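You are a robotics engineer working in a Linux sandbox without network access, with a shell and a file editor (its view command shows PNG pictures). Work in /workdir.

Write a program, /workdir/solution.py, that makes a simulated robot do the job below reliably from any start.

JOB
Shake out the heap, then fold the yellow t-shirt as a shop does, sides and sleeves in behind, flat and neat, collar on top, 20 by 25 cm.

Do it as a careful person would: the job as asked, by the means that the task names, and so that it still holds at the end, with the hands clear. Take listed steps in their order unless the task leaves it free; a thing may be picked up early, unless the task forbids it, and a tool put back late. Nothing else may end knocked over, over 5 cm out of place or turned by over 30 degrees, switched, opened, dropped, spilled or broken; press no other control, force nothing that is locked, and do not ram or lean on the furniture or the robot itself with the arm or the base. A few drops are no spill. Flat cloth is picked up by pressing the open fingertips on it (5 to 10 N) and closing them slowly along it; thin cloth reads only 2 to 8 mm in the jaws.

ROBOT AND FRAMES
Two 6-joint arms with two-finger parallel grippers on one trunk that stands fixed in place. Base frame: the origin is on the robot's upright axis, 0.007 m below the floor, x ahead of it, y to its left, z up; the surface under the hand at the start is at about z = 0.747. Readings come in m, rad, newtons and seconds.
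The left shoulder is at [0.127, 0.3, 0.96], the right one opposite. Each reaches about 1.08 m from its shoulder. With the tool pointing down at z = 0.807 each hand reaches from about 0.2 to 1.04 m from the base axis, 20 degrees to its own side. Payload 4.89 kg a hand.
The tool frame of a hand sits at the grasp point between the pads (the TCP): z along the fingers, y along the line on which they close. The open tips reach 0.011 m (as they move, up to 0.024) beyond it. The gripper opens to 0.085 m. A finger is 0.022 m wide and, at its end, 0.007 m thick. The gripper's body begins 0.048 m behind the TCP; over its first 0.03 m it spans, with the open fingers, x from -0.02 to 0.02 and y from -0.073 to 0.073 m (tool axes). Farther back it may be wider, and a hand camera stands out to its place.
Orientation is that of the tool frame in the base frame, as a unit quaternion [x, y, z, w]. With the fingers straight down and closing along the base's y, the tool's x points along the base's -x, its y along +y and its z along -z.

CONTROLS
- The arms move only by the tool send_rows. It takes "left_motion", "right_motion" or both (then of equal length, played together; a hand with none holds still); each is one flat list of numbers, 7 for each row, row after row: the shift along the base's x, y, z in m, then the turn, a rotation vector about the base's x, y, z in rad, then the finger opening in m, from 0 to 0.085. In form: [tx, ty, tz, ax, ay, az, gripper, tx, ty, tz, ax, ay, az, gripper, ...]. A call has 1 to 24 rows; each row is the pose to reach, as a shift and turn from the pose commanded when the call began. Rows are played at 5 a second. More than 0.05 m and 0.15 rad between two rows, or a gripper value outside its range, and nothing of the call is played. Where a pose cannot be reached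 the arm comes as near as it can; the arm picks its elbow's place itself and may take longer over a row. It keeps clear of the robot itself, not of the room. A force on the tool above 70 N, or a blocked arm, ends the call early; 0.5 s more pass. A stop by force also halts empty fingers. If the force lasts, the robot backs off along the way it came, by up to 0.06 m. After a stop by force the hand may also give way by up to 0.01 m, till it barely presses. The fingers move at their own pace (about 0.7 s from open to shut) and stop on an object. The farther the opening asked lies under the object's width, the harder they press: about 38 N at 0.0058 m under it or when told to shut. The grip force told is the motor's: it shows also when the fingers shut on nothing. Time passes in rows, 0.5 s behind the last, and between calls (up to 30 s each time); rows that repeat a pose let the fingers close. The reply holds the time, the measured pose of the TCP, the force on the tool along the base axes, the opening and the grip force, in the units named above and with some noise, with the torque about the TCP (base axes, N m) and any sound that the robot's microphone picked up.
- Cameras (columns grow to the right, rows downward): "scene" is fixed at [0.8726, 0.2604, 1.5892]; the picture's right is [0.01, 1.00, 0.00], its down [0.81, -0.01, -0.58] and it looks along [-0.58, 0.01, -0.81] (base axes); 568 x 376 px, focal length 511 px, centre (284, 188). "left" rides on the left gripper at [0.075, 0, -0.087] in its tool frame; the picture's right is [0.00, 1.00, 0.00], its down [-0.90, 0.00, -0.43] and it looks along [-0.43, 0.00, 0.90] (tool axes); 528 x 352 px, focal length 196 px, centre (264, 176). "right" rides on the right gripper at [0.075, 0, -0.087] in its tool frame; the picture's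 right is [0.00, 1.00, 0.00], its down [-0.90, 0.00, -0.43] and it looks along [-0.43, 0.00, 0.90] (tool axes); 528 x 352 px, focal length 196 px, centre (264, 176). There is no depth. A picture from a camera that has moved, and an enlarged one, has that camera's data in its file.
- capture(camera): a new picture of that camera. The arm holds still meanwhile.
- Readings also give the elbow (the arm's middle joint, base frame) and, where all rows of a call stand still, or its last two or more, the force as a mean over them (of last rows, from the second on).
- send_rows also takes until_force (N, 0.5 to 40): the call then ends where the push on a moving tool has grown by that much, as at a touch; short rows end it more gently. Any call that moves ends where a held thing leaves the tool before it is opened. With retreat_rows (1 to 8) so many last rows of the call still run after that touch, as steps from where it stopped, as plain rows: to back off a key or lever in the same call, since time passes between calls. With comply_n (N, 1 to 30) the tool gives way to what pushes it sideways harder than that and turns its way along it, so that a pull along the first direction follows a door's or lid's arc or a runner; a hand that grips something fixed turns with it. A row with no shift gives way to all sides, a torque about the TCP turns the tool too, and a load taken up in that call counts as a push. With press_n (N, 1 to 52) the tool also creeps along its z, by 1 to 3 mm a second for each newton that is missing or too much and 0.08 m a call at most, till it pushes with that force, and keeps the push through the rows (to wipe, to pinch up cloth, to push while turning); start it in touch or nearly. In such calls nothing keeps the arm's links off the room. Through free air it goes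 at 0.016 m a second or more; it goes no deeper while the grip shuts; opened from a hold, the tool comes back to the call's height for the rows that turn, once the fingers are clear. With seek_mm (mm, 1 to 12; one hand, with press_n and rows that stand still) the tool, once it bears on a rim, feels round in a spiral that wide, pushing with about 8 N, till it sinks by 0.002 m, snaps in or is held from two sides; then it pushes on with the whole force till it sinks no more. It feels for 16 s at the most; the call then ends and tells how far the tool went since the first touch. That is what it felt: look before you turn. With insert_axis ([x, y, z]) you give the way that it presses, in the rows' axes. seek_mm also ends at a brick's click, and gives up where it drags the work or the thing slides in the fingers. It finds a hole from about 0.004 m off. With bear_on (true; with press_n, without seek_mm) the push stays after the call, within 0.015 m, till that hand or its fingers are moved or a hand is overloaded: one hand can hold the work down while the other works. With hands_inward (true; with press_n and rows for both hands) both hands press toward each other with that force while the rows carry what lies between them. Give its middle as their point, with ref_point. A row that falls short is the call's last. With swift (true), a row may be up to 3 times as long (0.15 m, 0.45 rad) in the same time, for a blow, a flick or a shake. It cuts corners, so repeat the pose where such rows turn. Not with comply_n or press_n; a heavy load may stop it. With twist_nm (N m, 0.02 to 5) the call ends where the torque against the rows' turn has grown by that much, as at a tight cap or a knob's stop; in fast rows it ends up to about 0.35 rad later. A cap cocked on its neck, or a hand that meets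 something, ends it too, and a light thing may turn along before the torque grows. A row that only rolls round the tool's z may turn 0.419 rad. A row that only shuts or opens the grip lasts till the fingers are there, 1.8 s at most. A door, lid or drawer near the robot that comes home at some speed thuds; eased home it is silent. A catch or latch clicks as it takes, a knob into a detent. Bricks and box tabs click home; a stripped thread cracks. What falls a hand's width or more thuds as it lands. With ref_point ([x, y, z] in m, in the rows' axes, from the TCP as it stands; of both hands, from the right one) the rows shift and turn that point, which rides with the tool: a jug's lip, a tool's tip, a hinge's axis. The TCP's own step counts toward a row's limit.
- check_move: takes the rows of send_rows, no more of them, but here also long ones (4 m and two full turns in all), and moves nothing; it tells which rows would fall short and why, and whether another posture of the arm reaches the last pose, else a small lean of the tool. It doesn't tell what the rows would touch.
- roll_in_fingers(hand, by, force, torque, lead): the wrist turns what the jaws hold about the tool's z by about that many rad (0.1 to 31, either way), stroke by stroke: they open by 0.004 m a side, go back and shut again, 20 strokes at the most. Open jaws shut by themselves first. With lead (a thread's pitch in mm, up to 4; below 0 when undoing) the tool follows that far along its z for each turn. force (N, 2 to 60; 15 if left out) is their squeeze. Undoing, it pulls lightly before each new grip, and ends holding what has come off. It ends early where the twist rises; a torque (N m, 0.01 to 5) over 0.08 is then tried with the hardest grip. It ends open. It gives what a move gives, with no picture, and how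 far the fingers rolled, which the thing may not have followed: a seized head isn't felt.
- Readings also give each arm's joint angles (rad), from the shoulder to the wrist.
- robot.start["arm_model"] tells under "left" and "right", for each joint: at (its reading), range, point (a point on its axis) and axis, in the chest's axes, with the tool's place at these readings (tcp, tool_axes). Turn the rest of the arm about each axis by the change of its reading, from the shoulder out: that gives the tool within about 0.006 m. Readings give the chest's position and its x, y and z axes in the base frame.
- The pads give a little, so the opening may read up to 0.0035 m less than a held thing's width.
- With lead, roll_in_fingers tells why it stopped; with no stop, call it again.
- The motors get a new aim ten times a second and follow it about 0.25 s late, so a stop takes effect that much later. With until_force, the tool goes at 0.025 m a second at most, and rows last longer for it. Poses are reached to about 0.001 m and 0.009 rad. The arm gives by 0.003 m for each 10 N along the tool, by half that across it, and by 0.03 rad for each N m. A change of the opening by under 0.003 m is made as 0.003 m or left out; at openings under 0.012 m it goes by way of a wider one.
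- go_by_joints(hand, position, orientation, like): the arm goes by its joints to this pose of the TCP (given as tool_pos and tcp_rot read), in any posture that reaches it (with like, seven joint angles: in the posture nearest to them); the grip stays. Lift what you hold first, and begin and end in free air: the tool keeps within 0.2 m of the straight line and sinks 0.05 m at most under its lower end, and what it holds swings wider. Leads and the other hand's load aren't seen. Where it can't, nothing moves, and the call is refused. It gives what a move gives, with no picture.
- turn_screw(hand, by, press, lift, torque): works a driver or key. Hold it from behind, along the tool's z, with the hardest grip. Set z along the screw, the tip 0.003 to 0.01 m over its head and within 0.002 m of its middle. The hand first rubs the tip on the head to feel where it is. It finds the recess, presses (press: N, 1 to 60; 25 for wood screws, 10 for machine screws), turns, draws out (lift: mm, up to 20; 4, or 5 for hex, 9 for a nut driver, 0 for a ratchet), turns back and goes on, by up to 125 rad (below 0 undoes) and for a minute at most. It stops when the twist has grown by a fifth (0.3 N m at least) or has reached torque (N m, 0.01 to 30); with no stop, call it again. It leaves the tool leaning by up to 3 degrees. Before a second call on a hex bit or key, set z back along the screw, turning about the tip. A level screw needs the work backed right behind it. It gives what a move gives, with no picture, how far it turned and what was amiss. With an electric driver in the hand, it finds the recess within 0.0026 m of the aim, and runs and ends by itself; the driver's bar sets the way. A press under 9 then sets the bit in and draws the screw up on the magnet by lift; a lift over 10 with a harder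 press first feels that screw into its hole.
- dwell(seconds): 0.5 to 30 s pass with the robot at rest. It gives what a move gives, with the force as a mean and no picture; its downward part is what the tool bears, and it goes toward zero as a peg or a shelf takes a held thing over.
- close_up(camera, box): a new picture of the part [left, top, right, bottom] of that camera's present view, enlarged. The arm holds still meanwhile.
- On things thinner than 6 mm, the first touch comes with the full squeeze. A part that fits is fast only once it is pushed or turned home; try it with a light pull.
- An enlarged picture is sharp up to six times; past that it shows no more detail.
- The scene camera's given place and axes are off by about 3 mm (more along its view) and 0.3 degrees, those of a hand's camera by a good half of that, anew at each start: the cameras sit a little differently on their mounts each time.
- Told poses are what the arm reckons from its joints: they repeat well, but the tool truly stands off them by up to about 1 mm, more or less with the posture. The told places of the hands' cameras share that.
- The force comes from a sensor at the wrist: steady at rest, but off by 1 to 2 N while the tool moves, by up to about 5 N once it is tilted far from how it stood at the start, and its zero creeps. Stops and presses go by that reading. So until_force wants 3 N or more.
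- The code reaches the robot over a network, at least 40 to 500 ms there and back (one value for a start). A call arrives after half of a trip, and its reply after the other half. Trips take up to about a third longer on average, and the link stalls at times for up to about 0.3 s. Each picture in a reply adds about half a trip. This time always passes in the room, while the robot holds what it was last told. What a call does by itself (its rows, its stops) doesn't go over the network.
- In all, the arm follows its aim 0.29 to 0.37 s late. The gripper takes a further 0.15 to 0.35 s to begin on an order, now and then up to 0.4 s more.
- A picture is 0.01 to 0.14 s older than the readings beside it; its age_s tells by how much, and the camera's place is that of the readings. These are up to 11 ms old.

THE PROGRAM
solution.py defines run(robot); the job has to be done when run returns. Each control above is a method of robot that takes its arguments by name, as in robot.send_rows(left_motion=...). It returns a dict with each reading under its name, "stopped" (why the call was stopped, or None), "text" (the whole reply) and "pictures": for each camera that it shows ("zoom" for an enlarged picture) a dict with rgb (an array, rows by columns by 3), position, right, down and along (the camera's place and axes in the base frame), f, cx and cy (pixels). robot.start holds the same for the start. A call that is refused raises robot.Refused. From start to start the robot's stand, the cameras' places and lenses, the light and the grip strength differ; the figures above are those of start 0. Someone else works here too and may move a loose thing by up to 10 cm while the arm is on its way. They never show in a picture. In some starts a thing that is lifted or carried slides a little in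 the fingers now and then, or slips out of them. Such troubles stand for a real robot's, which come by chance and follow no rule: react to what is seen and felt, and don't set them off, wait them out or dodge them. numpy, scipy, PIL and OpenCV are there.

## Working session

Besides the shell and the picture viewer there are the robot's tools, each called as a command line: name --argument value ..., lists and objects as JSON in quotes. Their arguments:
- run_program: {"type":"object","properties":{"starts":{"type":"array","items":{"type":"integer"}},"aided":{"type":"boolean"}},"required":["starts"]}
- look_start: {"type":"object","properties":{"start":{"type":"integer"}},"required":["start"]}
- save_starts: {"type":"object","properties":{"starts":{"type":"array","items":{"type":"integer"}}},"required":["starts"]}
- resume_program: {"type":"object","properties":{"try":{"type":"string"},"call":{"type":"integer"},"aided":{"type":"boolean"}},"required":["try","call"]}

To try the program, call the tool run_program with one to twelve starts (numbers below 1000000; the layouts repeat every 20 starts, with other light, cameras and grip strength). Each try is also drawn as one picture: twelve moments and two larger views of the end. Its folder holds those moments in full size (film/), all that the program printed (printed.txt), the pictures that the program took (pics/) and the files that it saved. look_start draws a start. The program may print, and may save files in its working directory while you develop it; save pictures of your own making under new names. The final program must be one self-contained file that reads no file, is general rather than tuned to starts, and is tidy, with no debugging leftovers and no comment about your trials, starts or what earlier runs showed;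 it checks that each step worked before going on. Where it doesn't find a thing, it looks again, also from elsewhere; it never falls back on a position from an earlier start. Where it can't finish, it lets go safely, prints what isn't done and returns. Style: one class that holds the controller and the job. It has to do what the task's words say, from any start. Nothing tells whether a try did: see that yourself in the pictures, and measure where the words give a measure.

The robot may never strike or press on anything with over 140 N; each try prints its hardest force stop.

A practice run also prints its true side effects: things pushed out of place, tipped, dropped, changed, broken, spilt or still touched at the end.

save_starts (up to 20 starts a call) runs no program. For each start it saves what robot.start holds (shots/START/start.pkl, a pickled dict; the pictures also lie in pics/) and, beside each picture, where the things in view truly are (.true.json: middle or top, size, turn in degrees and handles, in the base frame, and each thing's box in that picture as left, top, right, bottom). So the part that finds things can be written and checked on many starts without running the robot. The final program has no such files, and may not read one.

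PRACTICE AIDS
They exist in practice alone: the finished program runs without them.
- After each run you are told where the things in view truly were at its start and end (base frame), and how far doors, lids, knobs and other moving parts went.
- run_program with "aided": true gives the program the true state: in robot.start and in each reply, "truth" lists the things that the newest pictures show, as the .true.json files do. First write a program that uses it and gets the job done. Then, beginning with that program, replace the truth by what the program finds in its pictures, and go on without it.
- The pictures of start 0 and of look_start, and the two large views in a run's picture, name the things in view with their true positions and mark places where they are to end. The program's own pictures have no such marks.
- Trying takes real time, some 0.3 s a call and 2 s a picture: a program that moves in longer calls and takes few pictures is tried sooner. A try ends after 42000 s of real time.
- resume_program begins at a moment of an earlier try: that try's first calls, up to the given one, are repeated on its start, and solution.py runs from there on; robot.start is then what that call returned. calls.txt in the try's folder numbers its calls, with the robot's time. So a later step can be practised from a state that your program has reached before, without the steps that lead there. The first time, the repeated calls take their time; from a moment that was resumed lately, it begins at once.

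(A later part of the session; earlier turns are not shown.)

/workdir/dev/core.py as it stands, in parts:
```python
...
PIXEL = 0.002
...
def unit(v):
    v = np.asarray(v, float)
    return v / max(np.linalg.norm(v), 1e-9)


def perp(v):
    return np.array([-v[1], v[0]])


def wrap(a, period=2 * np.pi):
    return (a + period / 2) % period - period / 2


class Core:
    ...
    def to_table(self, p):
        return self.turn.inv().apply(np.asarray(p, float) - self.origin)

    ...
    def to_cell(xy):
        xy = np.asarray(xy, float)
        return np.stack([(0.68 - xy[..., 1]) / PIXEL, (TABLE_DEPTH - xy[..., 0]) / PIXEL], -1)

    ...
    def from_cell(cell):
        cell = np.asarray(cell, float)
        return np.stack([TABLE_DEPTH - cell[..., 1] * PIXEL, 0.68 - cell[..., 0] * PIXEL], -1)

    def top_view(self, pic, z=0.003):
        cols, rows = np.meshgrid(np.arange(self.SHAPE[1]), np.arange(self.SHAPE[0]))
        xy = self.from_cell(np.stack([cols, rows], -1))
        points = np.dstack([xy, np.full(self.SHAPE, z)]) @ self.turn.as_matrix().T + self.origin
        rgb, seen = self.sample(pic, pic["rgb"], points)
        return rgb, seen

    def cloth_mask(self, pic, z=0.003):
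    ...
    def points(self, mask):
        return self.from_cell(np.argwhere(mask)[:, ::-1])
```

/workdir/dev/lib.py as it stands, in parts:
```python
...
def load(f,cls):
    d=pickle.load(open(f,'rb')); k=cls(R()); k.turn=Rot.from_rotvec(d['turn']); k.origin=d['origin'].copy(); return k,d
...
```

```bash
cd /workdir; cat dev/e3.py; echo ------; cat dev/mock.py; echo -----; cat dev/lib.py; cat dev/mont.py
```

```text
class Job(Core):
    def survey(self):
        self.move({h: [self.at(h, (0.36, 0.17 * SIDE[h]), 0.615, 0.0)] for h in HANDS}, fast=True)
        pics = [self.capture(h) for h in HANDS]
        self.find_table(pics)
        ahead = self.to_table([0.6, 0, 0.75])
        self.mid = np.clip(0.5 * ahead[1], -0.13, 0.07)
        self.robot.note("table", self.origin, self.turn.as_rotvec(), self.half_width, "mid", self.mid)
        return pics

    def lookout(self, hand, y):
        return self.at(hand, (0.10, y), 0.56, 0.0, (0.0, 0.0))

    def jaw_yaw(self, closing):
        return wrap(np.arctan2(closing[1], closing[0]) - np.pi / 2, np.pi)

    def pinch(self, spots, width, nrows):
        """spots: hand -> (xy, closing direction)"""
        yaws = {h: self.jaw_yaw(c) for h, (xy, c) in spots.items()}
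        self.move({h: [self.at(h, xy, 0.15, yaws[h])] for h, (xy, c) in spots.items()}, grips={h: width for h in spots}, fast=True)
        self.move({h: [self.at(h, xy, 0.045, yaws[h])] for h, (xy, c) in spots.items()})
        for h, (xy, c) in spots.items():
            self.move({h: [self.at(h, xy, 0.005, yaws[h])]}, until_force=4.0)
            self.robot.note("touch", h, self.pose(h))
        rows = {h: [(self.pose(h), width)] + [(self.pose(h), w) for w in np.linspace(width, 0, nrows + 1)[1:]] + [(self.pose(h), 0.0)] for h in spots}
        self.send(rows, press_n=7.0)
        self.robot.note("pinched", {h: (round(self.pose(h)[2], 4), self.state[h + "_opening"]) for h in spots})

    def shake(self, hands, times=2):
        rows = {}
        for h in hands:
            p = self.pose(h); low = p.copy(); low[2] -= 0.12
            rows[h] = [(q, 0.0) for q in [low, low, p, p] * times]
        self.send(rows, swift=True)

    def lay_out(self, hand, tag):
        s, o = SIDE[hand], OTHER[hand]
        p = self.pose(hand)
        top = self.at(hand, (0.38, self.mid - 0.12 * s), 0.74, 0.0)
        away = self.at(o, (0.15, -0.40 * s), 0.30, 0.0)
        self.move({hand: [self.at(hand, p[:2], 0.2)], o: [away]}, grips={o: 0.085})
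        self.move({hand: [top]})
        self.shake([hand])
        self.capture("scene")
        self.move({hand: [self.at(hand, (0.16, 0.42 * s), 0.08, 0.0)]})
        self.move({o: [self.lookout(o, -0.25 * s)]}, fast=True)
        pic = self.capture(o); mask = self.cloth_mask(pic)
        pts = self.points(mask); hold = self.pose(hand)[:2]
        tip = pts[np.argmax(np.linalg.norm(pts - hold, axis=1))]
        spot, closing = self.spot(pts, tip)
        save_view(self, tag, pic, mask, [tip, spot])
        self.robot.note("length", np.linalg.norm(tip - hold))
        return spot, closing

    def spot(self, pts, tip):
        inward = unit(pts[np.linalg.norm(pts - tip, axis=1) < 0.05].mean(0) - tip)
        return (tip + 0.018 * inward, inward) if self.radial else (tip + 0.022 * inward, perp(inward))

    def go(self):
        k = STARTS.index(self.robot.number)
        self.radial = k % 2 == 0; width = (0.04, 0.06)[k // 2 % 2]; nrows = (2, 4, 7)[k // 4]
        self.robot.note("variant radial", self.radial, width, nrows)
        pics = self.survey()
        masks = [self.cloth_mask(p) for p in pics]; mask = masks[0] & masks[1]
        pts = self.points(mask); c = pts.mean(0)
        tip = pts[np.argmax(np.linalg.norm(pts - c, axis=1) - 0.3 * (pts[:, 0] - c[0]))]
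        spot = self.spot(pts, tip)
        save_view(self, "heap", pics[0], mask, [tip, spot[0]])
        self.move({"right": [self.at("right", (0.15, -0.40), 0.30, 0.0)]}, fast=True)
        self.pinch({"left": spot}, width, nrows)
        spot = self.lay_out("left", "lay1")
        self.pinch({"right": spot}, width, nrows)
        self.send({"left": [(self.pose("left"), 0.06)] * 2})
        spot = self.lay_out("right", "lay2")
        self.pinch({"left": spot}, width, nrows)
        D = np.linalg.norm(self.pose("left")[:2] - self.pose("right")[:2])
        both = lambda x, z, d: {h: [self.at(h, (x, self.mid + SIDE[h] * d / 2), z)] for h in HANDS}
        self.move(both(0.3, 0.42, D - 0.06))
        for d in np.arange(D - 0.02, D + 0.2, 0.025):
            self.send({h: [(w[0], 0.0)] * 3 for h, w in both(0.3, 0.42, d).items()})
            pull = (self.turn.inv().apply(self.state["right_ft_force"])[1] - self.turn.inv().apply(self.state["left_ft_force"])[1]) / 2
            self.robot.note("stretch", d, pull)
            if abs(pull) > 2.5: break
        d -= 0.02
        self.move(both(0.3, 0.42, d))
        self.shake(HANDS); self.capture("scene")
        self.move(both(0.52, 0.36, d))
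        self.move(both(0.14, 0.035, d))
        self.send({h: [(self.pose(h), 0.05)] * 2 for h in HANDS})
        self.move({h: [self.at(h, self.pose(h)[:2], 0.15), self.lookout(h, self.mid + 0.17 * SIDE[h])] for h in HANDS}, fast=True, grips={h: 0.085 for h in HANDS})
        for h in HANDS:
            pic = self.capture(h); save_view(self, "diag" + h[0], pic, self.cloth_mask(pic))
        self.robot.close_up(camera="left", box=[100, 0, 364, 176])

STARTS = [0, 1, 2, 3, 4, 5, 6, 10, 11, 13, 14, 7]
def run(robot):
    Job(Spy(robot)).go()
------
"""Offline stand-in for the robot: checks row limits, reach, walls and arm-to-arm distance. Pictures come from a flat drawing."""
import pickle, sys, os, json, numpy as np, cv2, importlib.util
from scipy.spatial.transform import Rotation as Rot
sys.path.insert(0,'/workdir/dev')
import core
TAB={0:(4.25,.268,.18),1:(4.25,.288,.172),2:(-7.25,.42,.112),4:(-11,.328,-.074),5:(-9.75,.328,-.068),6:(-8.75,.364,-.04),7:(9.5,.284,.18),10:(-9,.3,-.04),11:(0,.196,.162),12:(-1,.204,.186),13:(10.25,.316,.154),14:(-4.75,.348,.108),3:(-4,.36,.13)}
def segd(a,b,c,d):
    t=np.linspace(0,1,9)[:,None]; P=a+(b-a)*t; Q=c+(d-c)*t
    return np.linalg.norm(P[:,None]-Q[None],axis=-1).min()
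class Mock:
    class Refused(Exception): pass
    def __init__(s,n,shapes=None):
        s.start=pickle.load(open(f'/workdir/shots/{n}/start.pkl','rb')); s.st={k:v for k,v in s.start.items() if k not in('pictures',)}
        y,near,c=TAB[n]; s.k=core.Core(s); s.k.turn=Rot.from_euler('z',y,degrees=True); s.k.origin=s.k.turn.apply([near,c,0.742])
        s.n=0; s.warn=[]; s.shapes=shapes; s.caps=0; s.mins=dict(wall=9,arms=9,stretch=0)
    def reply(s,**kw): return {**s.st,'text':'','pictures':{},'stopped':None,**kw}
    def audit(s):
        s.k.state=s.st; J={}
        for h in core.HANDS:
            J[h],st=s.k.joints(h,s.k.pose(h)); s.mins['stretch']=max(s.mins['stretch'],st)
            if st>0.81: s.warn.append((s.n,h,'reach',round(st,3)))
            if st<0.15: s.warn.append((s.n,h,'folded',round(st,3)))
            w=min((0.71-J[h][:,1]).min(),(np.where(J[h][:,0]<0.05,0.77,0.72)+J[h][:,1]).min(),0.81-J[h][:,0].max())-0.075; s.mins['wall']=min(s.mins['wall'],w)
            if w<0.03: s.warn.append((s.n,h,'wall',round(w,3)))
            if J[h][:5,2].min()<0.09: s.warn.append((s.n,h,'low',round(J[h][:5,2].min(),3)))
        d=min(segd(J['left'][i],J['left'][i+1],J['right'][j],J['right'][j+1]) for i in range(5) for j in range(5)); s.mins['arms']=min(s.mins['arms'],d)
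        if d<0.15: s.warn.append((s.n,'arms',round(d,3)))
    def send_rows(s,left_motion=None,right_motion=None,swift=False,until_force=None,press_n=None,**kw):
        s.n+=1; M={h:np.array(m).reshape(-1,7) for h,m in (('left',left_motion),('right',right_motion)) if m is not None}
        n=len(next(iter(M.values()))); assert 1<=n<=24 and all(len(m)==n for m in M.values())
        k=3 if swift else 1; P={h:(np.array(s.st[h+'_tool_pos']),Rot.from_quat(s.st[h+'_tcp_rot'])) for h in M}; stopped=None
        for h,m in M.items():
            mm=np.vstack([np.zeros(7),m]); R=Rot.from_rotvec(mm[:,3:6])
            assert np.linalg.norm(np.diff(mm[:,:3],axis=0),axis=1).max()<=0.05*k,('step',s.n)
            assert (R[1:]*R[:-1].inv()).magnitude().max()<=0.15*k,('turn',s.n,(R[1:]*R[:-1].inv()).magnitude().max())
            assert m[:,6].min()>=0 and m[:,6].max()<=0.085
        for i in range(n):
            for h,m in M.items():
                p=P[h][0]+m[i,:3]
                if p[2]<0.742+0.02:
                    if until_force: stopped='touch'
                    elif p[2]<0.742+0.008: s.warn.append((s.n,h,'ram',round(p[2],3)))
                    p[2]=0.742+0.02
                s.st[h+'_tool_pos']=p.tolist(); s.st[h+'_tcp_rot']=(Rot.from_rotvec(m[i,3:6])*P[h][1]).as_quat().tolist(); s.st[h+'_opening']=max(m[i,6],0.004)
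            s.audit()
        s.st['time_s']=round(s.st['time_s']+0.2*n+0.8,1)
        s.st['left_ft_force']=[0,-3,0]; s.st['right_ft_force']=[0,3,0]
        return s.reply(stopped=stopped)
    def dwell(s,seconds): s.n+=1; return s.reply()
    def picture(s,camera,box=None):
        if camera=='scene': p=dict(s.start['pictures']['scene'])
        else:
            R=Rot.from_quat(s.st[camera+'_tcp_rot']); p=dict(position=np.array(s.st[camera+'_tool_pos'])+R.apply([.075,0,-.087]),right=R.apply([0,1,0]),down=R.apply([-.9024,0,-.4307]),along=R.apply([-.4307,0,.9024]),f=196.,cx=264.,cy=176.,rgb=np.zeros((352,528,3),'u1'))
        h,w=p['rgb'].shape[:2]
        if box is not None:
            z=min(w/(box[2]-box[0]),h/(box[3]-box[1])); p.update(f=p['f']*z,cx=w/2-((box[0]+box[2])/2-p['cx'])*z,cy=h/2-((box[1]+box[3])/2-p['cy'])*z)
        u,v=np.meshgrid(np.arange(w),np.arange(h)); d=p['along']+(u[...,None]-p['cx'])/p['f']*p['right']+(v[...,None]-p['cy'])/p['f']*p['down']
        t=(0.742-p['position'][2])/np.minimum(d[...,2],-1e-3); X=s.k.to_table((p['position']+t[...,None]*d).reshape(-1,3)).reshape(h,w,3)
        im=np.full((h,w,3),90,'u1'); x,y=X[...,0],X[...,1]
        im[(x>-0.005)&(x<0.805)&(abs(y)<0.68)]=(140,70,30); im[(x>0.005)&(x<0.795)&(abs(y)<0.67)]=(160,165,175)
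        m=np.zeros(s.k.SHAPE,'u1'); cv2.fillPoly(m,[s.k.to_cell(np.array(s.shapes(s))).round().astype('i4')],1)
        c=s.k.to_cell(X[...,:2]).astype('f4'); im[cv2.remap(m,c[...,0],c[...,1],cv2.INTER_NEAREST)>0]=(180,135,25)
        p['rgb']=im; return p
    def capture(s,camera): s.n+=1; s.caps+=1; return s.reply(pictures={camera:s.picture(camera)})
    def close_up(s,camera,box): s.n+=1; return s.reply(pictures={'zoom':s.picture(camera,box)})
def load():
    spec=importlib.util.spec_from_file_location('sol','/workdir/solution.py'); m=importlib.util.module_from_spec(spec); spec.loader.exec_module(m); return m
def trial(m,n,shapes):
    d=f'/tmp/mock/start{n}'; os.makedirs(d,exist_ok=True); os.chdir(d); r=Mock(n,shapes); m.run(r)
    seen={}
    for w in r.warn: seen[w[:-1]]=w[-1]
    print(n,'sim',r.st['time_s'],'calls',r.n,{k:round(float(v),3) for k,v in r.mins.items()},[(*k,float(v)) for k,v in seen.items()][:8])
if __name__=='__main__':
    def shapes(r):
        L,R=[r.k.to_table(r.st[h+'_tool_pos']) for h in core.HANDS]
        if r.st['left_opening']<0.01 and L[2]<0.15: return [L[:2],(0.3,-0.1),(0.25,-0.28),(0.15,-0.1)]
        if r.st['right_opening']<0.01 and R[2]<0.15: return [R[:2],(0.3,0.1),(0.25,0.28),(0.15,0.1)]
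        return [(0.15,0),(0.3,0.1),(0.4,0),(0.3,-0.1)]
    m=load()
    for n in map(int,sys.argv[1:]): trial(m,n,shapes)
-----
import pickle,sys,glob,re,numpy as np,cv2,importlib.util
from scipy.spatial.transform import Rotation as Rot
from PIL import Image
sys.path.insert(0,'/workdir/dev')
class R:
    start=pickle.load(open('/workdir/shots/0/start.pkl','rb'))
    class Refused(Exception): pass
    def note(s,*a): pass
def load(f,cls):
    d=pickle.load(open(f,'rb')); k=cls(R()); k.turn=Rot.from_rotvec(d['turn']); k.origin=d['origin'].copy(); return k,d
def sol(path='/workdir/solution.py'):
    spec=importlib.util.spec_from_file_location('sol',path); m=importlib.util.module_from_spec(spec); spec.loader.exec_module(m); return m
def grid(tiles,cols,name='/workdir/dev/o.png'):
    h=max(t.shape[0] for t in tiles); w=max(t.shape[1] for t in tiles); M=np.zeros((h*((len(tiles)+cols-1)//cols),w*cols,3),'u1')
    for k,t in enumerate(tiles): M[(k//cols)*h:(k//cols)*h+t.shape[0],(k%cols)*w:(k%cols)*w+t.shape[1]]=t
    Image.fromarray(M).save(name)
import sys,glob,re
from PIL import Image
run,pat=sys.argv[1],sys.argv[2]; cols=int(sys.argv[3]) if len(sys.argv)>3 else 4; sc=float(sys.argv[4]) if len(sys.argv)>4 else 0.75
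fs=sorted(sum([glob.glob(f'/workdir/runs/{r}/{p}') for r in run.split(',') for p in pat.split(',')],[]),key=lambda f:(int(re.search(r'start(\d+)',f).group(1)),f))
ims=[Image.open(f).convert('RGB') for f in fs]
ims=[(i.crop((60,40,620,430)).copy(),i.crop((0,404,400,430))) if i.size==(680,430) else (i,None) for i in ims]
out=[]
for i,t in ims:
    if t: i.paste(t,(0,364))
    out.append(i.resize((int(i.width*sc),int(i.height*sc)),Image.LANCZOS))
w=max(i.width for i in out); h=max(i.height for i in out)
M=Image.new('RGB',(w*cols,h*((len(out)+cols-1)//cols)))
for k,i in enumerate(out): M.paste(i,((k%cols)*w,(k//cols)*h))
M.save('/workdir/dev/o.png'); print(len(out),M.size)
```

```bash
cd /workdir; python3 dev/mont.py '005_start*' 'v*_diagl.png' 4 0.85; ls runs/005_start0 runs/005_start0/pics | head -50; cat runs/005_start0/log.txt | cut -c1-260 | head -90
```

```text
12 (1904, 993)
runs/005_start0:
calls.txt
film
film.png
log.txt
pics
printed.txt
solution.py
v003_heap.pkl
v003_heap.png
v015_lay1.pkl
v015_lay1.png
v027_lay2.pkl
v027_lay2.png
v047_diagl.pkl
v047_diagl.png
v048_diagr.pkl
v048_diagr.png

runs/005_start0/pics:
000_left.json
000_left.png
000_right.json
000_right.png
000_scene.json
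000_scene.png
002_left.json
002_left.png
003_right.json
003_right.png
016_scene.json
016_scene.png
020_right.json
020_right.png
032_scene.json
032_scene.png
036_left.json
036_left.png
055_scene.json
055_scene.png
061_left.json
061_left.png
062_right.json
062_right.png
063_zoom.json
063_zoom.png
variant radial True 0.04 2
#1 real 2 cpu 0.0 sim 2.8 send_rows {'left_motion': 6, 'right_motion': 6, 'swift': True} | l [0.3606, 0.1701, 1.3601] F[-0.6, -0.2, 0.2] o0.0851 g0.1 | r [0.361, -0.1699, 1.3601] F[0.1, -0.1, -0.1] o0.0851 g0.0
#2 real 3 cpu 0.0 sim None capture {'camera': 'left'}
      ! taken
      truth {"centre": [0.533, 0.166, 0.782], "top_z": 0.874, "own_corners": [[0.452, 0.164, 0.748], [0.526, 0.188, 0.748], [0.557, 0.069, 0.748], [0.467, 0.234, 0.75]], "lies_open": 0.17, "neck": [0.628, 0.12, 0.748]}
#3 real 3 cpu 0.0 sim None capture {'camera': 'right'}
      ! taken
table [0.256, 0.2, 0.745] [0.0, 0.0, 0.074] 0.676 mid -0.112
#4 real 6 cpu 0.4 sim 5.7 send_rows {'right_motion': 4, 'swift': True} | r [0.4344, -0.1879, 1.0445] F[0.1, -0.4, 0.0] o0.0851 g0.0
#5 real 8 cpu 0.0 sim 7.4 send_rows {'left_motion': 5, 'swift': True} | l [0.4412, 0.2123, 0.8956] F[-0.9, -0.8, 0.6] o0.04 g0.0
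#6 real 50 cpu 0.0 sim 9.5 send_rows {'left_motion': 3} | l [0.4395, 0.2113, 0.7896] F[0.1, -0.3, 0.6] o0.04 g0.3
#7 real 101 cpu 0.0 sim 11.1 send_rows {'left_motion': 1, 'until_force': 4.0} | l [0.4407, 0.2114, 0.7788] F[-1.3, 0.6, 3.1] o0.04 g0.6
      ! stopped in row 1 (left hand): the force on the tool changed by as much as was asked; the commanded pose now lies on the row's line, as far along as the tool got
touch left [0.185, -0.002, 0.034, 1.02, -0.002, -0.005]
#8 real 339 cpu 0.0 sim 18.1 send_rows {'left_motion': 4, 'press_n': 7.0} | l [0.4407, 0.2119, 0.7777] F[0.3, 0.0, 7.0] o0.0035 g14.3
pinched {'left': (np.float64(0.0327), 0.0035)}
#9 real 383 cpu 0.0 sim 19.7 send_rows {'left_motion': 4, 'right_motion': 4} | l [0.4395, 0.2117, 0.9429] F[-0.7, -0.4, -0.1] o0.0035 g14.2 | r [0.4347, -0.1884, 1.045] F[0.7, 0.1, -0.6] o0.0851 g0.2
#10 real 455 cpu 0.0 sim 23.2 send_rows {'left_motion': 14} | l [0.6529, -0.0037, 1.4848] F[-0.2, -0.9, -1.9] o0.0032 g12.2
#11 real 514 cpu 0.0 sim 25.9 send_rows {'left_motion': 8, 'swift': True} | l [0.6527, -0.0036, 1.4844] F[-0.9, -0.8, -1.1] o0.0032 g13.0
#12 real 516 cpu 0.0 sim None capture {'camera': 'scene'}
      ! taken
      truth {"centre": [0.688, -0.017, 1.256], "top_z": 1.486, "own_corners": [[0.706, 0.046, 1.204], [0.665, -0.078, 1.03], [0.711, 0.015, 1.037], [0.665, 0.014, 1.431]], "lies_open": 0.1, "neck": [0.709, -0.078, 1.244]}
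#13 real 609 cpu 0.0 sim 30.9 send_rows {'left_motion': 21} | l [0.3838, 0.6295, 0.8251] F[-0.9, -0.2, -0.8] o0.0029 g11.4
#14 real 637 cpu 0.0 sim 32.4 send_rows {'right_motion': 4, 'swift': True} | r [0.3743, -0.0425, 1.305] F[0.8, -0.1, -0.9] o0.0851 g0.1
#15 real 639 cpu 0.0 sim None capture {'camera': 'right'}
      ! taken
      truth {"centre": [0.476, 0.442, 0.766], "top_z": 0.814, "own_corners": [[0.494, 0.45, 0.748], [0.489, 0.209, 0.749], [0.58, 0.261, 0.749], [0.404, 0.616, 0.751]], "lies_open": 0.34, "neck": [0.463, 0.394, 0.784]}
length 0.432
#16 real 677 cpu 0.1 sim 34.5 send_rows {'right_motion': 6, 'swift': True} | r [0.4913, 0.229, 0.8946] F[0.0, 0.5, 1.1] o0.04 g0.1
#17 real 698 cpu 0.0 sim 35.8 send_rows {'right_motion': 3} | r [0.4923, 0.2297, 0.7902] F[0.6, 0.1, 0.9] o0.0397 g0.2
#18 real 729 cpu 0.0 sim 37.5 send_rows {'right_motion': 1, 'until_force': 4.0} | r [0.492, 0.2292, 0.772] F[1.1, -0.3, 1.3] o0.04 g0.1
      ! stopped in row 1 (right hand): the force on the tool changed by as much as was asked; the commanded pose now lies on the row's line, as far along as the tool got
touch right [0.238, 0.012, 0.027, -0.08, 0.01, -0.005]
#19 real 871 cpu 0.0 sim 44.8 send_rows {'right_motion': 4, 'press_n': 7.0} | r [0.4922, 0.2303, 0.7733] F[0.3, 1.7, 6.9] o0.0045 g12.6
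pinched {'right': (np.float64(0.0283), 0.0045)}
#20 real 904 cpu 0.0 sim 46.5 send_rows {'left_motion': 2} | l [0.3841, 0.6295, 0.825] F[-0.6, -0.2, 1.1] o0.0602 g0.2
#21 real 935 cpu 0.0 sim 48.4 send_rows {'right_motion': 5, 'left_motion': 5} | l [0.376, 0.6093, 1.0451] F[-0.2, -0.2, -0.3] o0.0851 g0.1 | r [0.4917, 0.2291, 0.9421] F[0.7, -0.6, -0.6] o0.0045 g12.2
#22 real 997 cpu 0.0 sim 51.6 send_rows {'right_motion': 12} | r [0.6344, 0.2353, 1.4843] F[-0.2, -0.4, -5.7] o0.0045 g11.9
#23 real 1045 cpu 0.0 sim 54.1 send_rows {'right_motion': 8, 'swift': True} | r [0.6339, 0.2349, 1.4842] F[0.3, -0.6, -5.9] o0.0045 g11.7
#24 real 1047 cpu 0.0 sim None capture {'camera': 'scene'}
      ! taken
      truth {"centre": [0.667, 0.261, 1.181], "top_z": 1.491, "own_corners": [[0.669, 0.172, 1.181], [0.648, 0.253, 1.473], [0.732, 0.273, 1.124], [0.65, 0.355, 0.953]], "lies_open": 0.12, "neck": [0.652, 0.174, 1.017]}
#25 real 1136 cpu 0.0 sim 58.5 send_rows {'right_motion': 18} | r [0.4471, -0.2075, 0.8253] F[0.5, 0.2, 0.4] o0.0038 g11.4
#26 real 1172 cpu 0.0 sim 60.0 send_rows {'left_motion': 4, 'swift': True} | l [0.3372, 0.4559, 1.3044] F[-0.9, 0.4, -0.6] o0.0851 g0.0
#27 real 1175 cpu 0.0 sim None capture {'camera': 'left'}
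      ! taken
      truth {"centre": [0.54, 0.006, 0.767], "top_z": 0.816, "own_corners": [[0.511, -0.084, 0.748], [0.444, -0.209, 0.8], [0.628, -0.041, 0.749], [0.592, 0.211, 0.751]], "lies_open": 0.34, "neck": [0.548, 0.021, 0.748]}
length 0.443
#28 real 1241 cpu 0.1 sim 62.2 send_rows {'left_motion': 6, 'swift': True} | l [0.5898, 0.195, 0.8952] F[-1.4, 0.1, 0.0] o0.0397 g0.0
#29 real 1278 cpu 0.0 sim 63.5 send_rows {'left_motion': 3} | l [0.5902, 0.1943, 0.7908] F[-0.7, -0.2, 0.7] o0.0397 g0.1
#30 real 1329 cpu 0.0 sim 65.3 send_rows {'left_motion': 1, 'until_force': 4.0} | l [0.5903, 0.1943, 0.7716] F[-1.0, 0.3, 2.4] o0.0397 g0.0
      ! stopped in row 1 (left hand): the force on the tool changed by as much as was asked; the commanded pose now lies on the row's line, as far along as the tool got
touch left [0.333, -0.03, 0.027, -0.174, 0.004, 0.001]
#31 real 1625 cpu 0.0 sim 72.4 send_rows {'left_motion': 4, 'press_n': 7.0} | l [0.5906, 0.1939, 0.7729] F[-2.1, 0.8, 7.5] o0.0035 g10.1
pinched {'left': (np.float64(0.0279), 0.0035)}
#32 real 1729 cpu 0.0 sim 75.2 send_rows {'left_motion': 9, 'right_motion': 9} | l [0.5493, 0.2925, 1.1626] F[-0.2, -0.2, -0.2] o0.0035 g10.2 | r [0.5774, -0.0722, 1.1644] F[0.4, -0.4, -0.8] o0.0038 g11.5
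#33 real 1769 cpu 0.0 sim 76.6 send_rows {'left_motion': 3, 'right_motion': 3} | l [0.5487, 0.3121, 1.1647] F[-0.7, -0.9, -0.4] o0.0035 g10.1 | r [0.5777, -0.0925, 1.1653] F[0.2, -0.1, -0.5] o0.0038 g11.2
stretch 0.405 0.366
#34 real 1805 cpu 0.0 sim 77.9 send_rows {'left_motion': 3, 'right_motion': 3} | l [0.5476, 0.3247, 1.1647] F[-0.1, -0.3, 0.4] o0.0035 g10.1 | r [0.5798, -0.1053, 1.1649] F[0.5, 0.4, -0.5] o0.0038 g11.6
stretch 0.43 0.327
#35 real 1838 cpu 0.0 sim 79.2 send_rows {'left_motion': 3, 'right_motion': 3} | l [0.547, 0.3368, 1.1653] F[-0.4, -0.8, -0.2] o0.0035 g10.3 | r [0.5798, -0.1173, 1.1656] F[0.4, 0.8, -0.9] o0.0038 g11.0
stretch 0.455 0.768
#36 real 1868 cpu 0.0 sim 80.5 send_rows {'left_motion': 3, 'right_motion': 3} | l [0.5444, 0.349, 1.1651] F[-0.7, -0.3, 0.3] o0.0035 g10.0 | r [0.582, -0.1292, 1.1651] F[0.7, 1.0, 0.0] o0.0038 g11.4
stretch 0.48 0.596
#37 real 1897 cpu 0.0 sim 81.8 send_rows {'left_motion': 3, 'right_motion': 3} | l [0.5448, 0.3627, 1.1647] F[-0.9, -1.3, -0.1] o0.0035 g10.7 | r [0.5816, -0.1428, 1.1647] F[0.9, 1.4, -0.4] o0.0038 g11.6
stretch 0.505 1.28
#38 real 1927 cpu 0.0 sim 83.0 send_rows {'left_motion': 3, 'right_motion': 3} | l [0.5442, 0.3735, 1.1655] F[-0.3, -2.4, -1.2] o0.0035 g10.9 | r [0.5839, -0.1545, 1.1649] F[-0.1, 2.1, -1.0] o0.0038 g11.8
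stretch 0.53 2.236
#39 real 1959 cpu 0.0 sim 84.3 send_rows {'left_motion': 3, 'right_motion': 3} | l [0.543, 0.3864, 1.1654] F[-0.4, -3.3, 0.0] o0.0038 g11.5 | r [0.5833, -0.1671, 1.1652] F[0.4, 3.1, -0.9] o0.0045 g11.7
stretch 0.555 3.162
#40 real 1983 cpu 0.0 sim 85.2 send_rows {'left_motion': 1, 'right_motion': 1} | l [0.543, 0.3776, 1.1639] F[-1.2, -1.3, -0.8] o0.0038 g10.6 | r [0.5835, -0.1574, 1.1642] F[0.7, 0.7, -0.5] o0.0038 g11.6
#41 real 2048 cpu 0.0 sim 87.5 send_rows {'left_motion': 8, 'right_motion': 8, 'swift': True} | l [0.5433, 0.3769, 1.1643] F[-0.4, -2.2, -0.2] o0.0038 g10.8 | r [0.5829, -0.1571, 1.1654] F[0.4, 1.6, -0.8] o0.0038 g11.9
#42 real 2051 cpu 0.0 sim None capture {'camera': 'scene'}
      ! taken
      truth {"centre": [0.569, 0.122, 1.036], "top_z": 1.156, "own_corners": [[0.546, 0.073, 0.947], [0.581, -0.159, 1.14], [0.612, 0.002, 0.826], [0.545, 0.377, 1.138]], "lies_open": 0.24, "neck": [0.584, 0.257, 0.917]}
#43 real 2090 cpu 0.0 sim 89.3 send_rows {'left_motion': 5, 'right_motion': 5} | l [0.7629, 0.3932, 1.1058] F[-0.7, -1.9, 0.0] o0.0038 g10.8 | r [0.8023, -0.1407, 1.1051] F[-0.3, 1.6, -0.1] o0.0038 g11.6
#44 real 2165 cpu 0.0 sim 92.2 send_rows {'left_motion': 11, 'right_motion': 11} | l [0.3837, 0.3646, 0.7799] F[0.4, -1.5, 0.7] o0.0038 g10.8 | r [0.4243, -0.169, 0.7793] F[1.2, 1.6, 0.3] o0.0038 g11.8
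#45 real 2209 cpu 0.0 sim 93.9 send_rows {'left_motion': 2, 'right_motion': 2} | l [0.3843, 0.3652, 0.7794] F[-0.7, 0.0, 0.5] o0.0499 g0.1 | r [0.4244, -0.1695, 0.7795] F[1.3, 0.0, -0.4] o0.0506 g0.1
#46 real 2231 cpu 0.0 sim 95.8 send_rows {'left_motion': 6, 'right_motion': 6, 'swift': True} | l [0.3509, 0.2649, 1.3045] F[-0.9, -0.1, 0.6] o0.0851 g0.0 | r [0.3768, -0.0744, 1.3045] F[0.8, -0.4, -0.2] o0.0851 g0.0
#47 real 2232 cpu 0.0 sim None capture {'camera': 'left'}
      ! taken
      truth {"centre": [0.499, 0.116, 0.752], "top_z": 0.773, "own_corners": [[0.56, 0.075, 0.748], [0.409, -0.17, 0.748], [0.73, 0.015, 0.757], [0.384, 0.367, 0.75]], "lies_open": 0.68, "neck": [0.624, 0.266, 0.749]}
#48 real 2232 cpu 0.1 sim None capture {'camera': 'right'}
      ! taken
#49 real 2233 cpu 0.1 sim None close_up {'camera': 'left', 'box': [100, 0, 364, 176]}
      ! 2.00 times; it has an f, cx and cy of its own
```

View /workdir/dev/o.png

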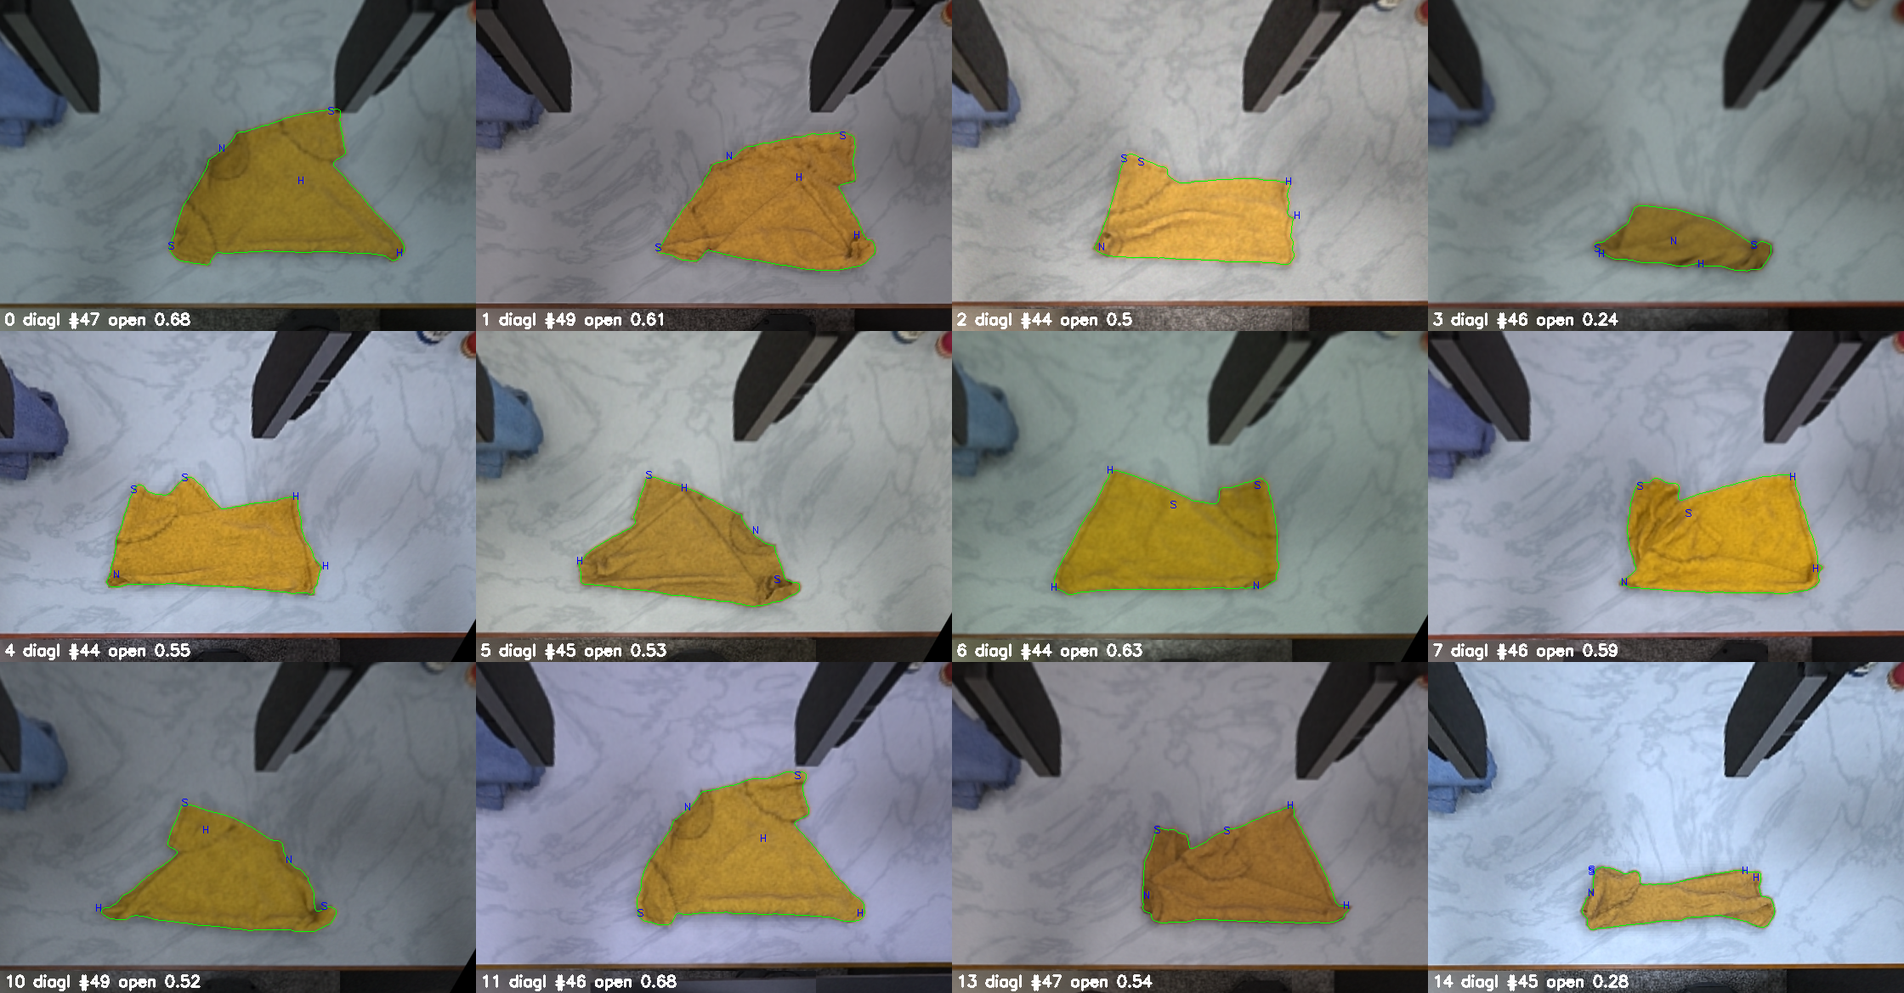

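```bash
cd /workdir; for s in 3 14; do grep -m2 truth runs/005_start$s/log.txt | cut -c1-250; done; cat runs/005_start3/printed.txt | head; python3 - <<'E'
import json,glob
for s in (3,14):
    f=sorted(glob.glob(f'/workdir/shots/{s}/pics/*true.json'))
    for g in f:
        d=json.load(open(g))
        print(s,g.split('/')[-1],[ (t['name'],{k:v for k,v in t.items() if k not in('name','box')}) for t in (d if isinstance(d,list) else d.get('things',d))][:4])
        break
E
grep -h "press_n" runs/005_start*/log.txt | awk '{print $7, $9,$10,$11,$12,$13,$14,$15,$16,$17,$18,$19,$20,$21,$22,$23}' | head -40
```

```text
      truth {"centre": [0.628, 0.014, 0.776], "top_z": 0.859, "own_corners": [[0.578, 0.083, 0.747], [0.587, 0.001, 0.742], [0.62, -0.097, 0.742], [0.557, 0.078, 0.742]], "lies_open": 0.17, "neck": [0.683, -0.017, 0.743]}
      truth {"centre": [0.753, -0.136, 1.39], "top_z": 1.514, "own_corners": [[0.732, -0.117, 1.482], [0.73, -0.101, 1.214], [0.771, -0.141, 1.179], [0.723, -0.124, 1.463]], "lies_open": 0.1, "neck": [0.835, -0.12, 1.344]}
      truth {"centre": [0.603, -0.017, 0.766], "top_z": 0.858, "own_corners": [[0.683, -0.028, 0.732], [0.606, -0.04, 0.732], [0.594, 0.083, 0.732], [0.657, -0.094, 0.733]], "lies_open": 0.17, "neck": [0.516, 0.044, 0.732]}
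      truth {"centre": [0.712, -0.122, 1.274], "top_z": 1.499, "own_corners": [[0.703, -0.075, 1.039], [0.703, -0.114, 1.057], [0.793, -0.156, 1.293], [0.796, -0.13, 1.239]], "lies_open": 0.1, "neck": [0.742, -0.114, 1.475]}
3 000_left.true.json [('yellow t-shirt', {'centre': [0.628, 0.014, 0.776], 'corners': [[0.614, -0.11, 0.744], [0.711, -0.04, 0.743], [0.643, 0.134, 0.75], [0.541, 0.083, 0.749]], 'top_z': 0.859, 'own_corners': [[0.578, 0.083, 0.747], [0.587, 0.001, 0.742], [0.62, -0.097, 0.742], [0.557, 0.078, 0.742]], 'lies_open': 0.17, 'neck': [0.683, -0.017, 0.743]})]
14 000_left.true.json [('yellow t-shirt', {'centre': [0.603, -0.017, 0.766], 'corners': [[0.557, -0.098, 0.741], [0.705, -0.093, 0.734], [0.639, 0.081, 0.737], [0.511, 0.057, 0.74]], 'top_z': 0.858, 'own_corners': [[0.683, -0.028, 0.732], [0.606, -0.04, 0.732], [0.594, 0.083, 0.732], [0.657, -0.094, 0.733]], 'lies_open': 0.17, 'neck': [0.516, 0.044, 0.732]})]
18.1 {'left_motion': 4, 'press_n': 7.0} | l [0.4407, 0.2119, 0.7777] F[0.3, 0.0, 7.0] o0.0035 g14.3 
44.8 {'right_motion': 4, 'press_n': 7.0} | r [0.4922, 0.2303, 0.7733] F[0.3, 1.7, 6.9] o0.0045 g12.6 
72.4 {'left_motion': 4, 'press_n': 7.0} | l [0.5906, 0.1939, 0.7729] F[-2.1, 0.8, 7.5] o0.0035 g10.1 
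13.6 {'left_motion': 4, 'press_n': 7.0} | l [0.4601, 0.1812, 0.7704] F[-0.7, 1.0, 7.0] o0.0039 g30.6 
38.2 {'right_motion': 4, 'press_n': 7.0} | r [0.5806, 0.3281, 0.7682] F[0.7, -1.1, 7.1] o0.0067 g20.2 
64.5 {'left_motion': 4, 'press_n': 7.0} | l [0.4918, 0.063, 0.7678] F[-1.5, 0.5, 7.6] o0.0036 g31.3 
16.9 {'left_motion': 6, 'press_n': 7.0} | l [0.4877, -0.2241, 0.7771] F[-1.2, 0.6, 6.9] o0.0085 g39.6 
48.7 {'right_motion': 6, 'press_n': 7.0} | r [0.6348, 0.1834, 0.7713] F[-0.3, -0.5, 7.3] o0.0065 g19.0 
83.1 {'left_motion': 6, 'press_n': 7.0} | l [0.4189, -0.1988, 0.7712] F[1.1, -0.4, 7.6] o0.0043 g42.6 
21.1 {'left_motion': 9, 'press_n': 7.0} | l [0.3757, 0.1576, 0.7658] F[1.7, -0.8, 6.0] o0.0015 g90.4 
55.6 {'right_motion': 9, 'press_n': 7.0} | r [0.4254, 0.197, 0.7632] F[1.4, 0.7, 6.5] o0.0049 g9.1 
87.0 {'left_motion': 9, 'press_n': 7.0} | l [0.4605, 0.1391, 0.7628] F[0.8, -1.2, 5.5] o0.0027 g90.5 
14.6 {'left_motion': 9, 'press_n': 7.0} | l [0.4875, 0.3034, 0.7689] F[0.3, -1.7, 6.6] o0.004 g79.4 
40.4 {'right_motion': 9, 'press_n': 7.0} | r [0.544, 0.3049, 0.7669] F[0.2, 0.4, 6.0] o0.002 g78.6 
71.9 {'left_motion': 9, 'press_n': 7.0} | l [0.5796, 0.1474, 0.7698] F[0.4, -1.0, 7.4] o0.0068 g11.2 
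21.7 {'left_motion': 9, 'press_n': 7.0} | l [0.5282, 0.0345, 0.7599] F[0.7, -0.3, 6.4] o0.0087 g8.3 
49.3 {'right_motion': 9, 'press_n': 7.0} | r [0.5672, 0.1806, 0.7612] F[-0.2, 1.9, 7.6] o0.0039 g77.1 
82.2 {'left_motion': 9, 'press_n': 7.0} | l [0.6693, -0.07, 0.7614] F[-1.6, -1.7, 7.0] o0.0081 g10.3 
12.2 {'left_motion': 4, 'press_n': 7.0} | l [0.6075, 0.0061, 0.7679] F[1.4, 0.9, 7.9] o0.0044 g41.2 
36.9 {'right_motion': 4, 'press_n': 7.0} | r [0.622, 0.1443, 0.7707] F[-0.4, 2.0, 7.6] o0.0048 g42.8 
64.6 {'left_motion': 4, 'press_n': 7.0} | l [0.7645, -0.0754, 0.7691] F[-0.6, 0.5, 6.9] o0.004 g23.7 
14.7 {'left_motion': 4, 'press_n': 7.0} | l [0.5665, 0.0735, 0.7727] F[0.6, 1.5, 7.9] o0.0084 g55.2 
40.4 {'right_motion': 4, 'press_n': 7.0} | r [0.6438, 0.2209, 0.7673] F[-0.8, -1.0, 7.1] o0.006 g33.4 
69.0 {'left_motion': 4, 'press_n': 7.0} | l [0.5853, -0.1023, 0.7681] F[-0.7, 0.9, 6.0] o0.0048 g54.9 
14.7 {'left_motion': 6, 'press_n': 7.0} | l [0.4764, -0.197, 0.7661] F[1.8, -1.6, 6.7] o0.0041 g63.3 
38.4 {'right_motion': 6, 'press_n': 7.0} | r [0.5259, -0.0449, 0.7655] F[-0.6, 0.7, 7.0] o0.0037 g63.1 
67.3 {'left_motion': 6, 'press_n': 7.0} | l [0.5608, -0.1889, 0.7646] F[-0.3, -1.4, 6.8] o0.0019 g24.3 
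14.5 {'left_motion': 6, 'press_n': 7.0} | l [0.4892, -0.1663, 0.7683] F[-1.0, 1.6, 7.3] o0.0041 g72.7 
43.9 {'right_motion': 6, 'press_n': 7.0} | r [0.714, 0.0053, 0.7659] F[-0.2, 0.5, 7.0] o0.0052 g55.0 
75.6 {'left_motion': 6, 'press_n': 7.0} | l [0.5731, -0.2331, 0.7658] F[-1.1, 1.0, 7.6] o0.0041 g23.7 
15.2 {'left_motion': 6, 'press_n': 7.0} | l [0.5504, -0.131, 0.7746] F[0.7, 0.0, 7.9] o0.0044 g44.1 
45.1 {'right_motion': 6, 'press_n': 7.0} | r [0.6947, -0.0433, 0.7742] F[-0.3, 1.3, 7.0] o0.0052 g8.7 
76.4 {'left_motion': 6, 'press_n': 7.0} | l [0.6647, -0.1473, 0.7732] F[0.0, -2.2, 6.8] o0.0048 g10.1 
14.8 {'left_motion': 9, 'press_n': 7.0} | l [0.4408, 0.2531, 0.7747] F[1.5, 1.0, 6.6] o0.0076 g48.3 
39.0 {'right_motion': 9, 'press_n': 7.0} | r [0.4968, 0.3745, 0.7722] F[-0.2, -1.3, 7.7] o0.0036 g57.6 
64.9 {'left_motion': 9, 'press_n': 7.0} | l [0.4833, 0.1742, 0.774] F[-1.0, -1.8, 7.8] o0.0048 g49.7 
```

```bash
cd /workdir; cat > dev/see.py <<'E'

from scipy.optimize import least_squares

# The shirt's pattern: u across the chest, v up from the top of the collar.
HALF = np.array([(0.05, 0.007), (0.062, -0.008), (0.143, -0.036), (0.262, -0.107), (0.207, -0.198),
                 (0.172, -0.19), (0.172, -0.465)])
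PATTERN = np.vstack([[(0.0, 0.0)], HALF, HALF[::-1] * [-1, 1]])
MIDDLE = np.array([0.0, -0.22])


def along_outline(polygon, count):
    ring = np.vstack([polygon, polygon[:1]])
    marks = np.r_[0, np.cumsum(np.linalg.norm(np.diff(ring, axis=0), axis=1))]
    return np.stack([np.interp(np.linspace(0, marks[-1], count, endpoint=False), marks, c) for c in ring.T], -1)


def signed_distance(mask):
    inside, outside = (cv2.distanceTransform(m.astype("u1"), cv2.DIST_L2, cv2.DIST_MASK_PRECISE) for m in (mask, ~mask))
    return PIXEL * np.where(mask, 0.5 - inside, outside - 0.5).astype("f4")


def lookup(field, cells):
    flat = cells.reshape(-1, cells.shape[-2], 2)
    return np.concatenate([cv2.remap(field, flat[k:k + 30000].astype("f4"), None, cv2.INTER_LINEAR, borderMode=cv2.BORDER_REPLICATE)
                           for k in range(0, len(flat), 30000)]).reshape(cells.shape[:-1])


def turned(points, angle):
    c, s = np.cos(angle), np.sin(angle)
    return np.stack([c * points[..., 0] - s * points[..., 1], s * points[..., 0] + c * points[..., 1]], -1)


class See(Core):
    _sheet = None

    def outside_pattern(self, uv):
        if See._sheet is None:
            sheet = np.zeros((500, 500), "u1")
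            cv2.fillPoly(sheet, [np.round(((PATTERN - MIDDLE) / PIXEL + 250) * 16).astype("i4")], 1, shift=4)
            See._sheet = signed_distance(sheet > 0) + PIXEL / 2
        return lookup(See._sheet, (uv - MIDDLE) / PIXEL + 250)

    # A lie is (x, y, angle) of the pattern on the table and (bearing, offset) of the line along which it is folded.
    @staticmethod
    def beyond_fold(lie, xy):
        normal = np.array([np.cos(lie[3]), np.sin(lie[3])])
        return xy @ normal - lie[4], normal

    def to_pattern(self, lie, xy):
        return turned(xy - np.stack([lie[0], lie[1]], -1), -lie[2]) + MIDDLE

    def from_pattern(self, lie, uv):
        xy = turned(np.asarray(uv, float) - MIDDLE, lie[2]) + np.stack([lie[0], lie[1]], -1)
        beyond, normal = self.beyond_fold(lie, xy)
        return xy - 2 * np.maximum(beyond, 0)[..., None] * normal

    def outline(self, mask):
        contour = max(cv2.findContours(mask.astype("u1"), cv2.RETR_EXTERNAL, cv2.CHAIN_APPROX_NONE)[0], key=len)
        return self.from_cell(contour[:, 0])

    def misfit(self, lie, edge, field, count):
        """How far the seen edge is from the edge of the folded pattern, and how far the pattern sticks out."""
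        beyond, normal = self.beyond_fold(lie, edge)
        layers = [self.outside_pattern(self.to_pattern(lie, p)) for p in (edge, edge - 2 * beyond[:, None] * normal)]
        rim = along_outline(PATTERN, count)
        weight = np.where(np.abs(rim[:, 0]) > 0.18, 0.5, 1.0)
        out = np.maximum(lookup(field, self.to_cell(self.from_pattern(lie, rim))), 0)
        return np.concatenate([np.maximum(np.minimum(*layers), beyond), weight * out], -1)

    def fit(self, mask):
        """The ways in which the shirt, flat or folded once, explains the mask; the best first."""
        outline, field = self.outline(mask), signed_distance(mask)
        hull = cv2.approxPolyDP(cv2.convexHull(outline.astype("f4")), 0.012, True)[:, 0]
        folds = [(0.0, 9.0)]
        for a, b in zip(hull, np.roll(hull, -1, 0)):
            if np.linalg.norm(b - a) > 0.10:
                normal = perp(unit(b - a))
                normal *= np.sign(normal @ (a - outline.mean(0)))
                folds.append((np.arctan2(normal[1], normal[0]), (outline @ normal).max() - 0.004))
        places = self.from_cell(np.argwhere(field[::10, ::10] < 0.01)[:, ::-1] * 10)
        angles = np.arange(0, 2 * np.pi, 0.1)
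        grid = np.column_stack([np.repeat(places, len(angles), 0), np.tile(angles, len(places))])
        coarse, fine = along_outline(outline, 30), along_outline(outline, 110)
        fits = []
        for fold in folds:
            rough = np.abs(self.misfit([*grid.T[:, :, None], *fold], coarse, field, 30)).mean(1)
            for _ in range(2):
                best = grid[np.argmin(rough)]
                rough[np.abs(wrap(grid[:, 2] - best[2])) < 0.5] = np.inf
                free = 3 if fold[1] > 5 else 5
                seed = np.r_[best, fold]

                def residual(step):
                    return self.misfit(seed + np.r_[step - 1, np.zeros(5 - free)], fine, field, 110)

                step = least_squares(residual, np.ones(free), loss="soft_l1", f_scale=0.004, diff_step=1e-3, max_nfev=25).x
                fits.append((np.abs(residual(step)).mean(), seed + np.r_[step - 1, np.zeros(5 - free)]))
        return sorted(fits, key=lambda f: f[0])
E
cat > dev/t_fit.py <<'E'
import sys,time; sys.path.insert(0,'/workdir/dev')
from lib import *
ns={}; exec(open('/workdir/dev/core.py').read()+open('/workdir/dev/see.py').read(),ns)
tiles=[]
for f in sorted(glob.glob('/workdir/runs/'+sys.argv[1]),key=lambda f:(int(re.search(r'start(\d+)',f).group(1)),f)):
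    k,d=load(f,ns['See']); m=k.cloth_mask(d['pic']); t=time.time(); fits=k.fit(m); t=time.time()-t
    rgb=np.ascontiguousarray(k.top_view(d['pic'])[0]); c,lie=fits[0]
    P=k.from_pattern(lie,ns['along_outline'](ns['PATTERN'],300)); cv2.polylines(rgb,[k.to_cell(P).round().astype('i4')],True,(255,0,255),1)
    tr=d['truth']
    for kk,cc in zip("HHSSN",tr["own_corners"]+[tr["neck"]]): cv2.putText(rgb,kk,tuple(int(v) for v in k.to_cell(k.to_table(cc)[:2])+[-4,4]),0,0.4,(0,0,255),1)
    rgb=rgb[90:420,110:590].copy(); cv2.putText(rgb,re.search(r'start(\d+)',f).group(1)+' '+' '.join(f'{1000*c:.1f}' for c,l in fits[:4])+f' {t:.1f}s',(5,20),0,0.6,(255,255,255),2); tiles.append(rgb)
grid(tiles,4)
E
python3 dev/t_fit.py '005_start*/v*_diagl.pkl'
```

```text
(no output)
```

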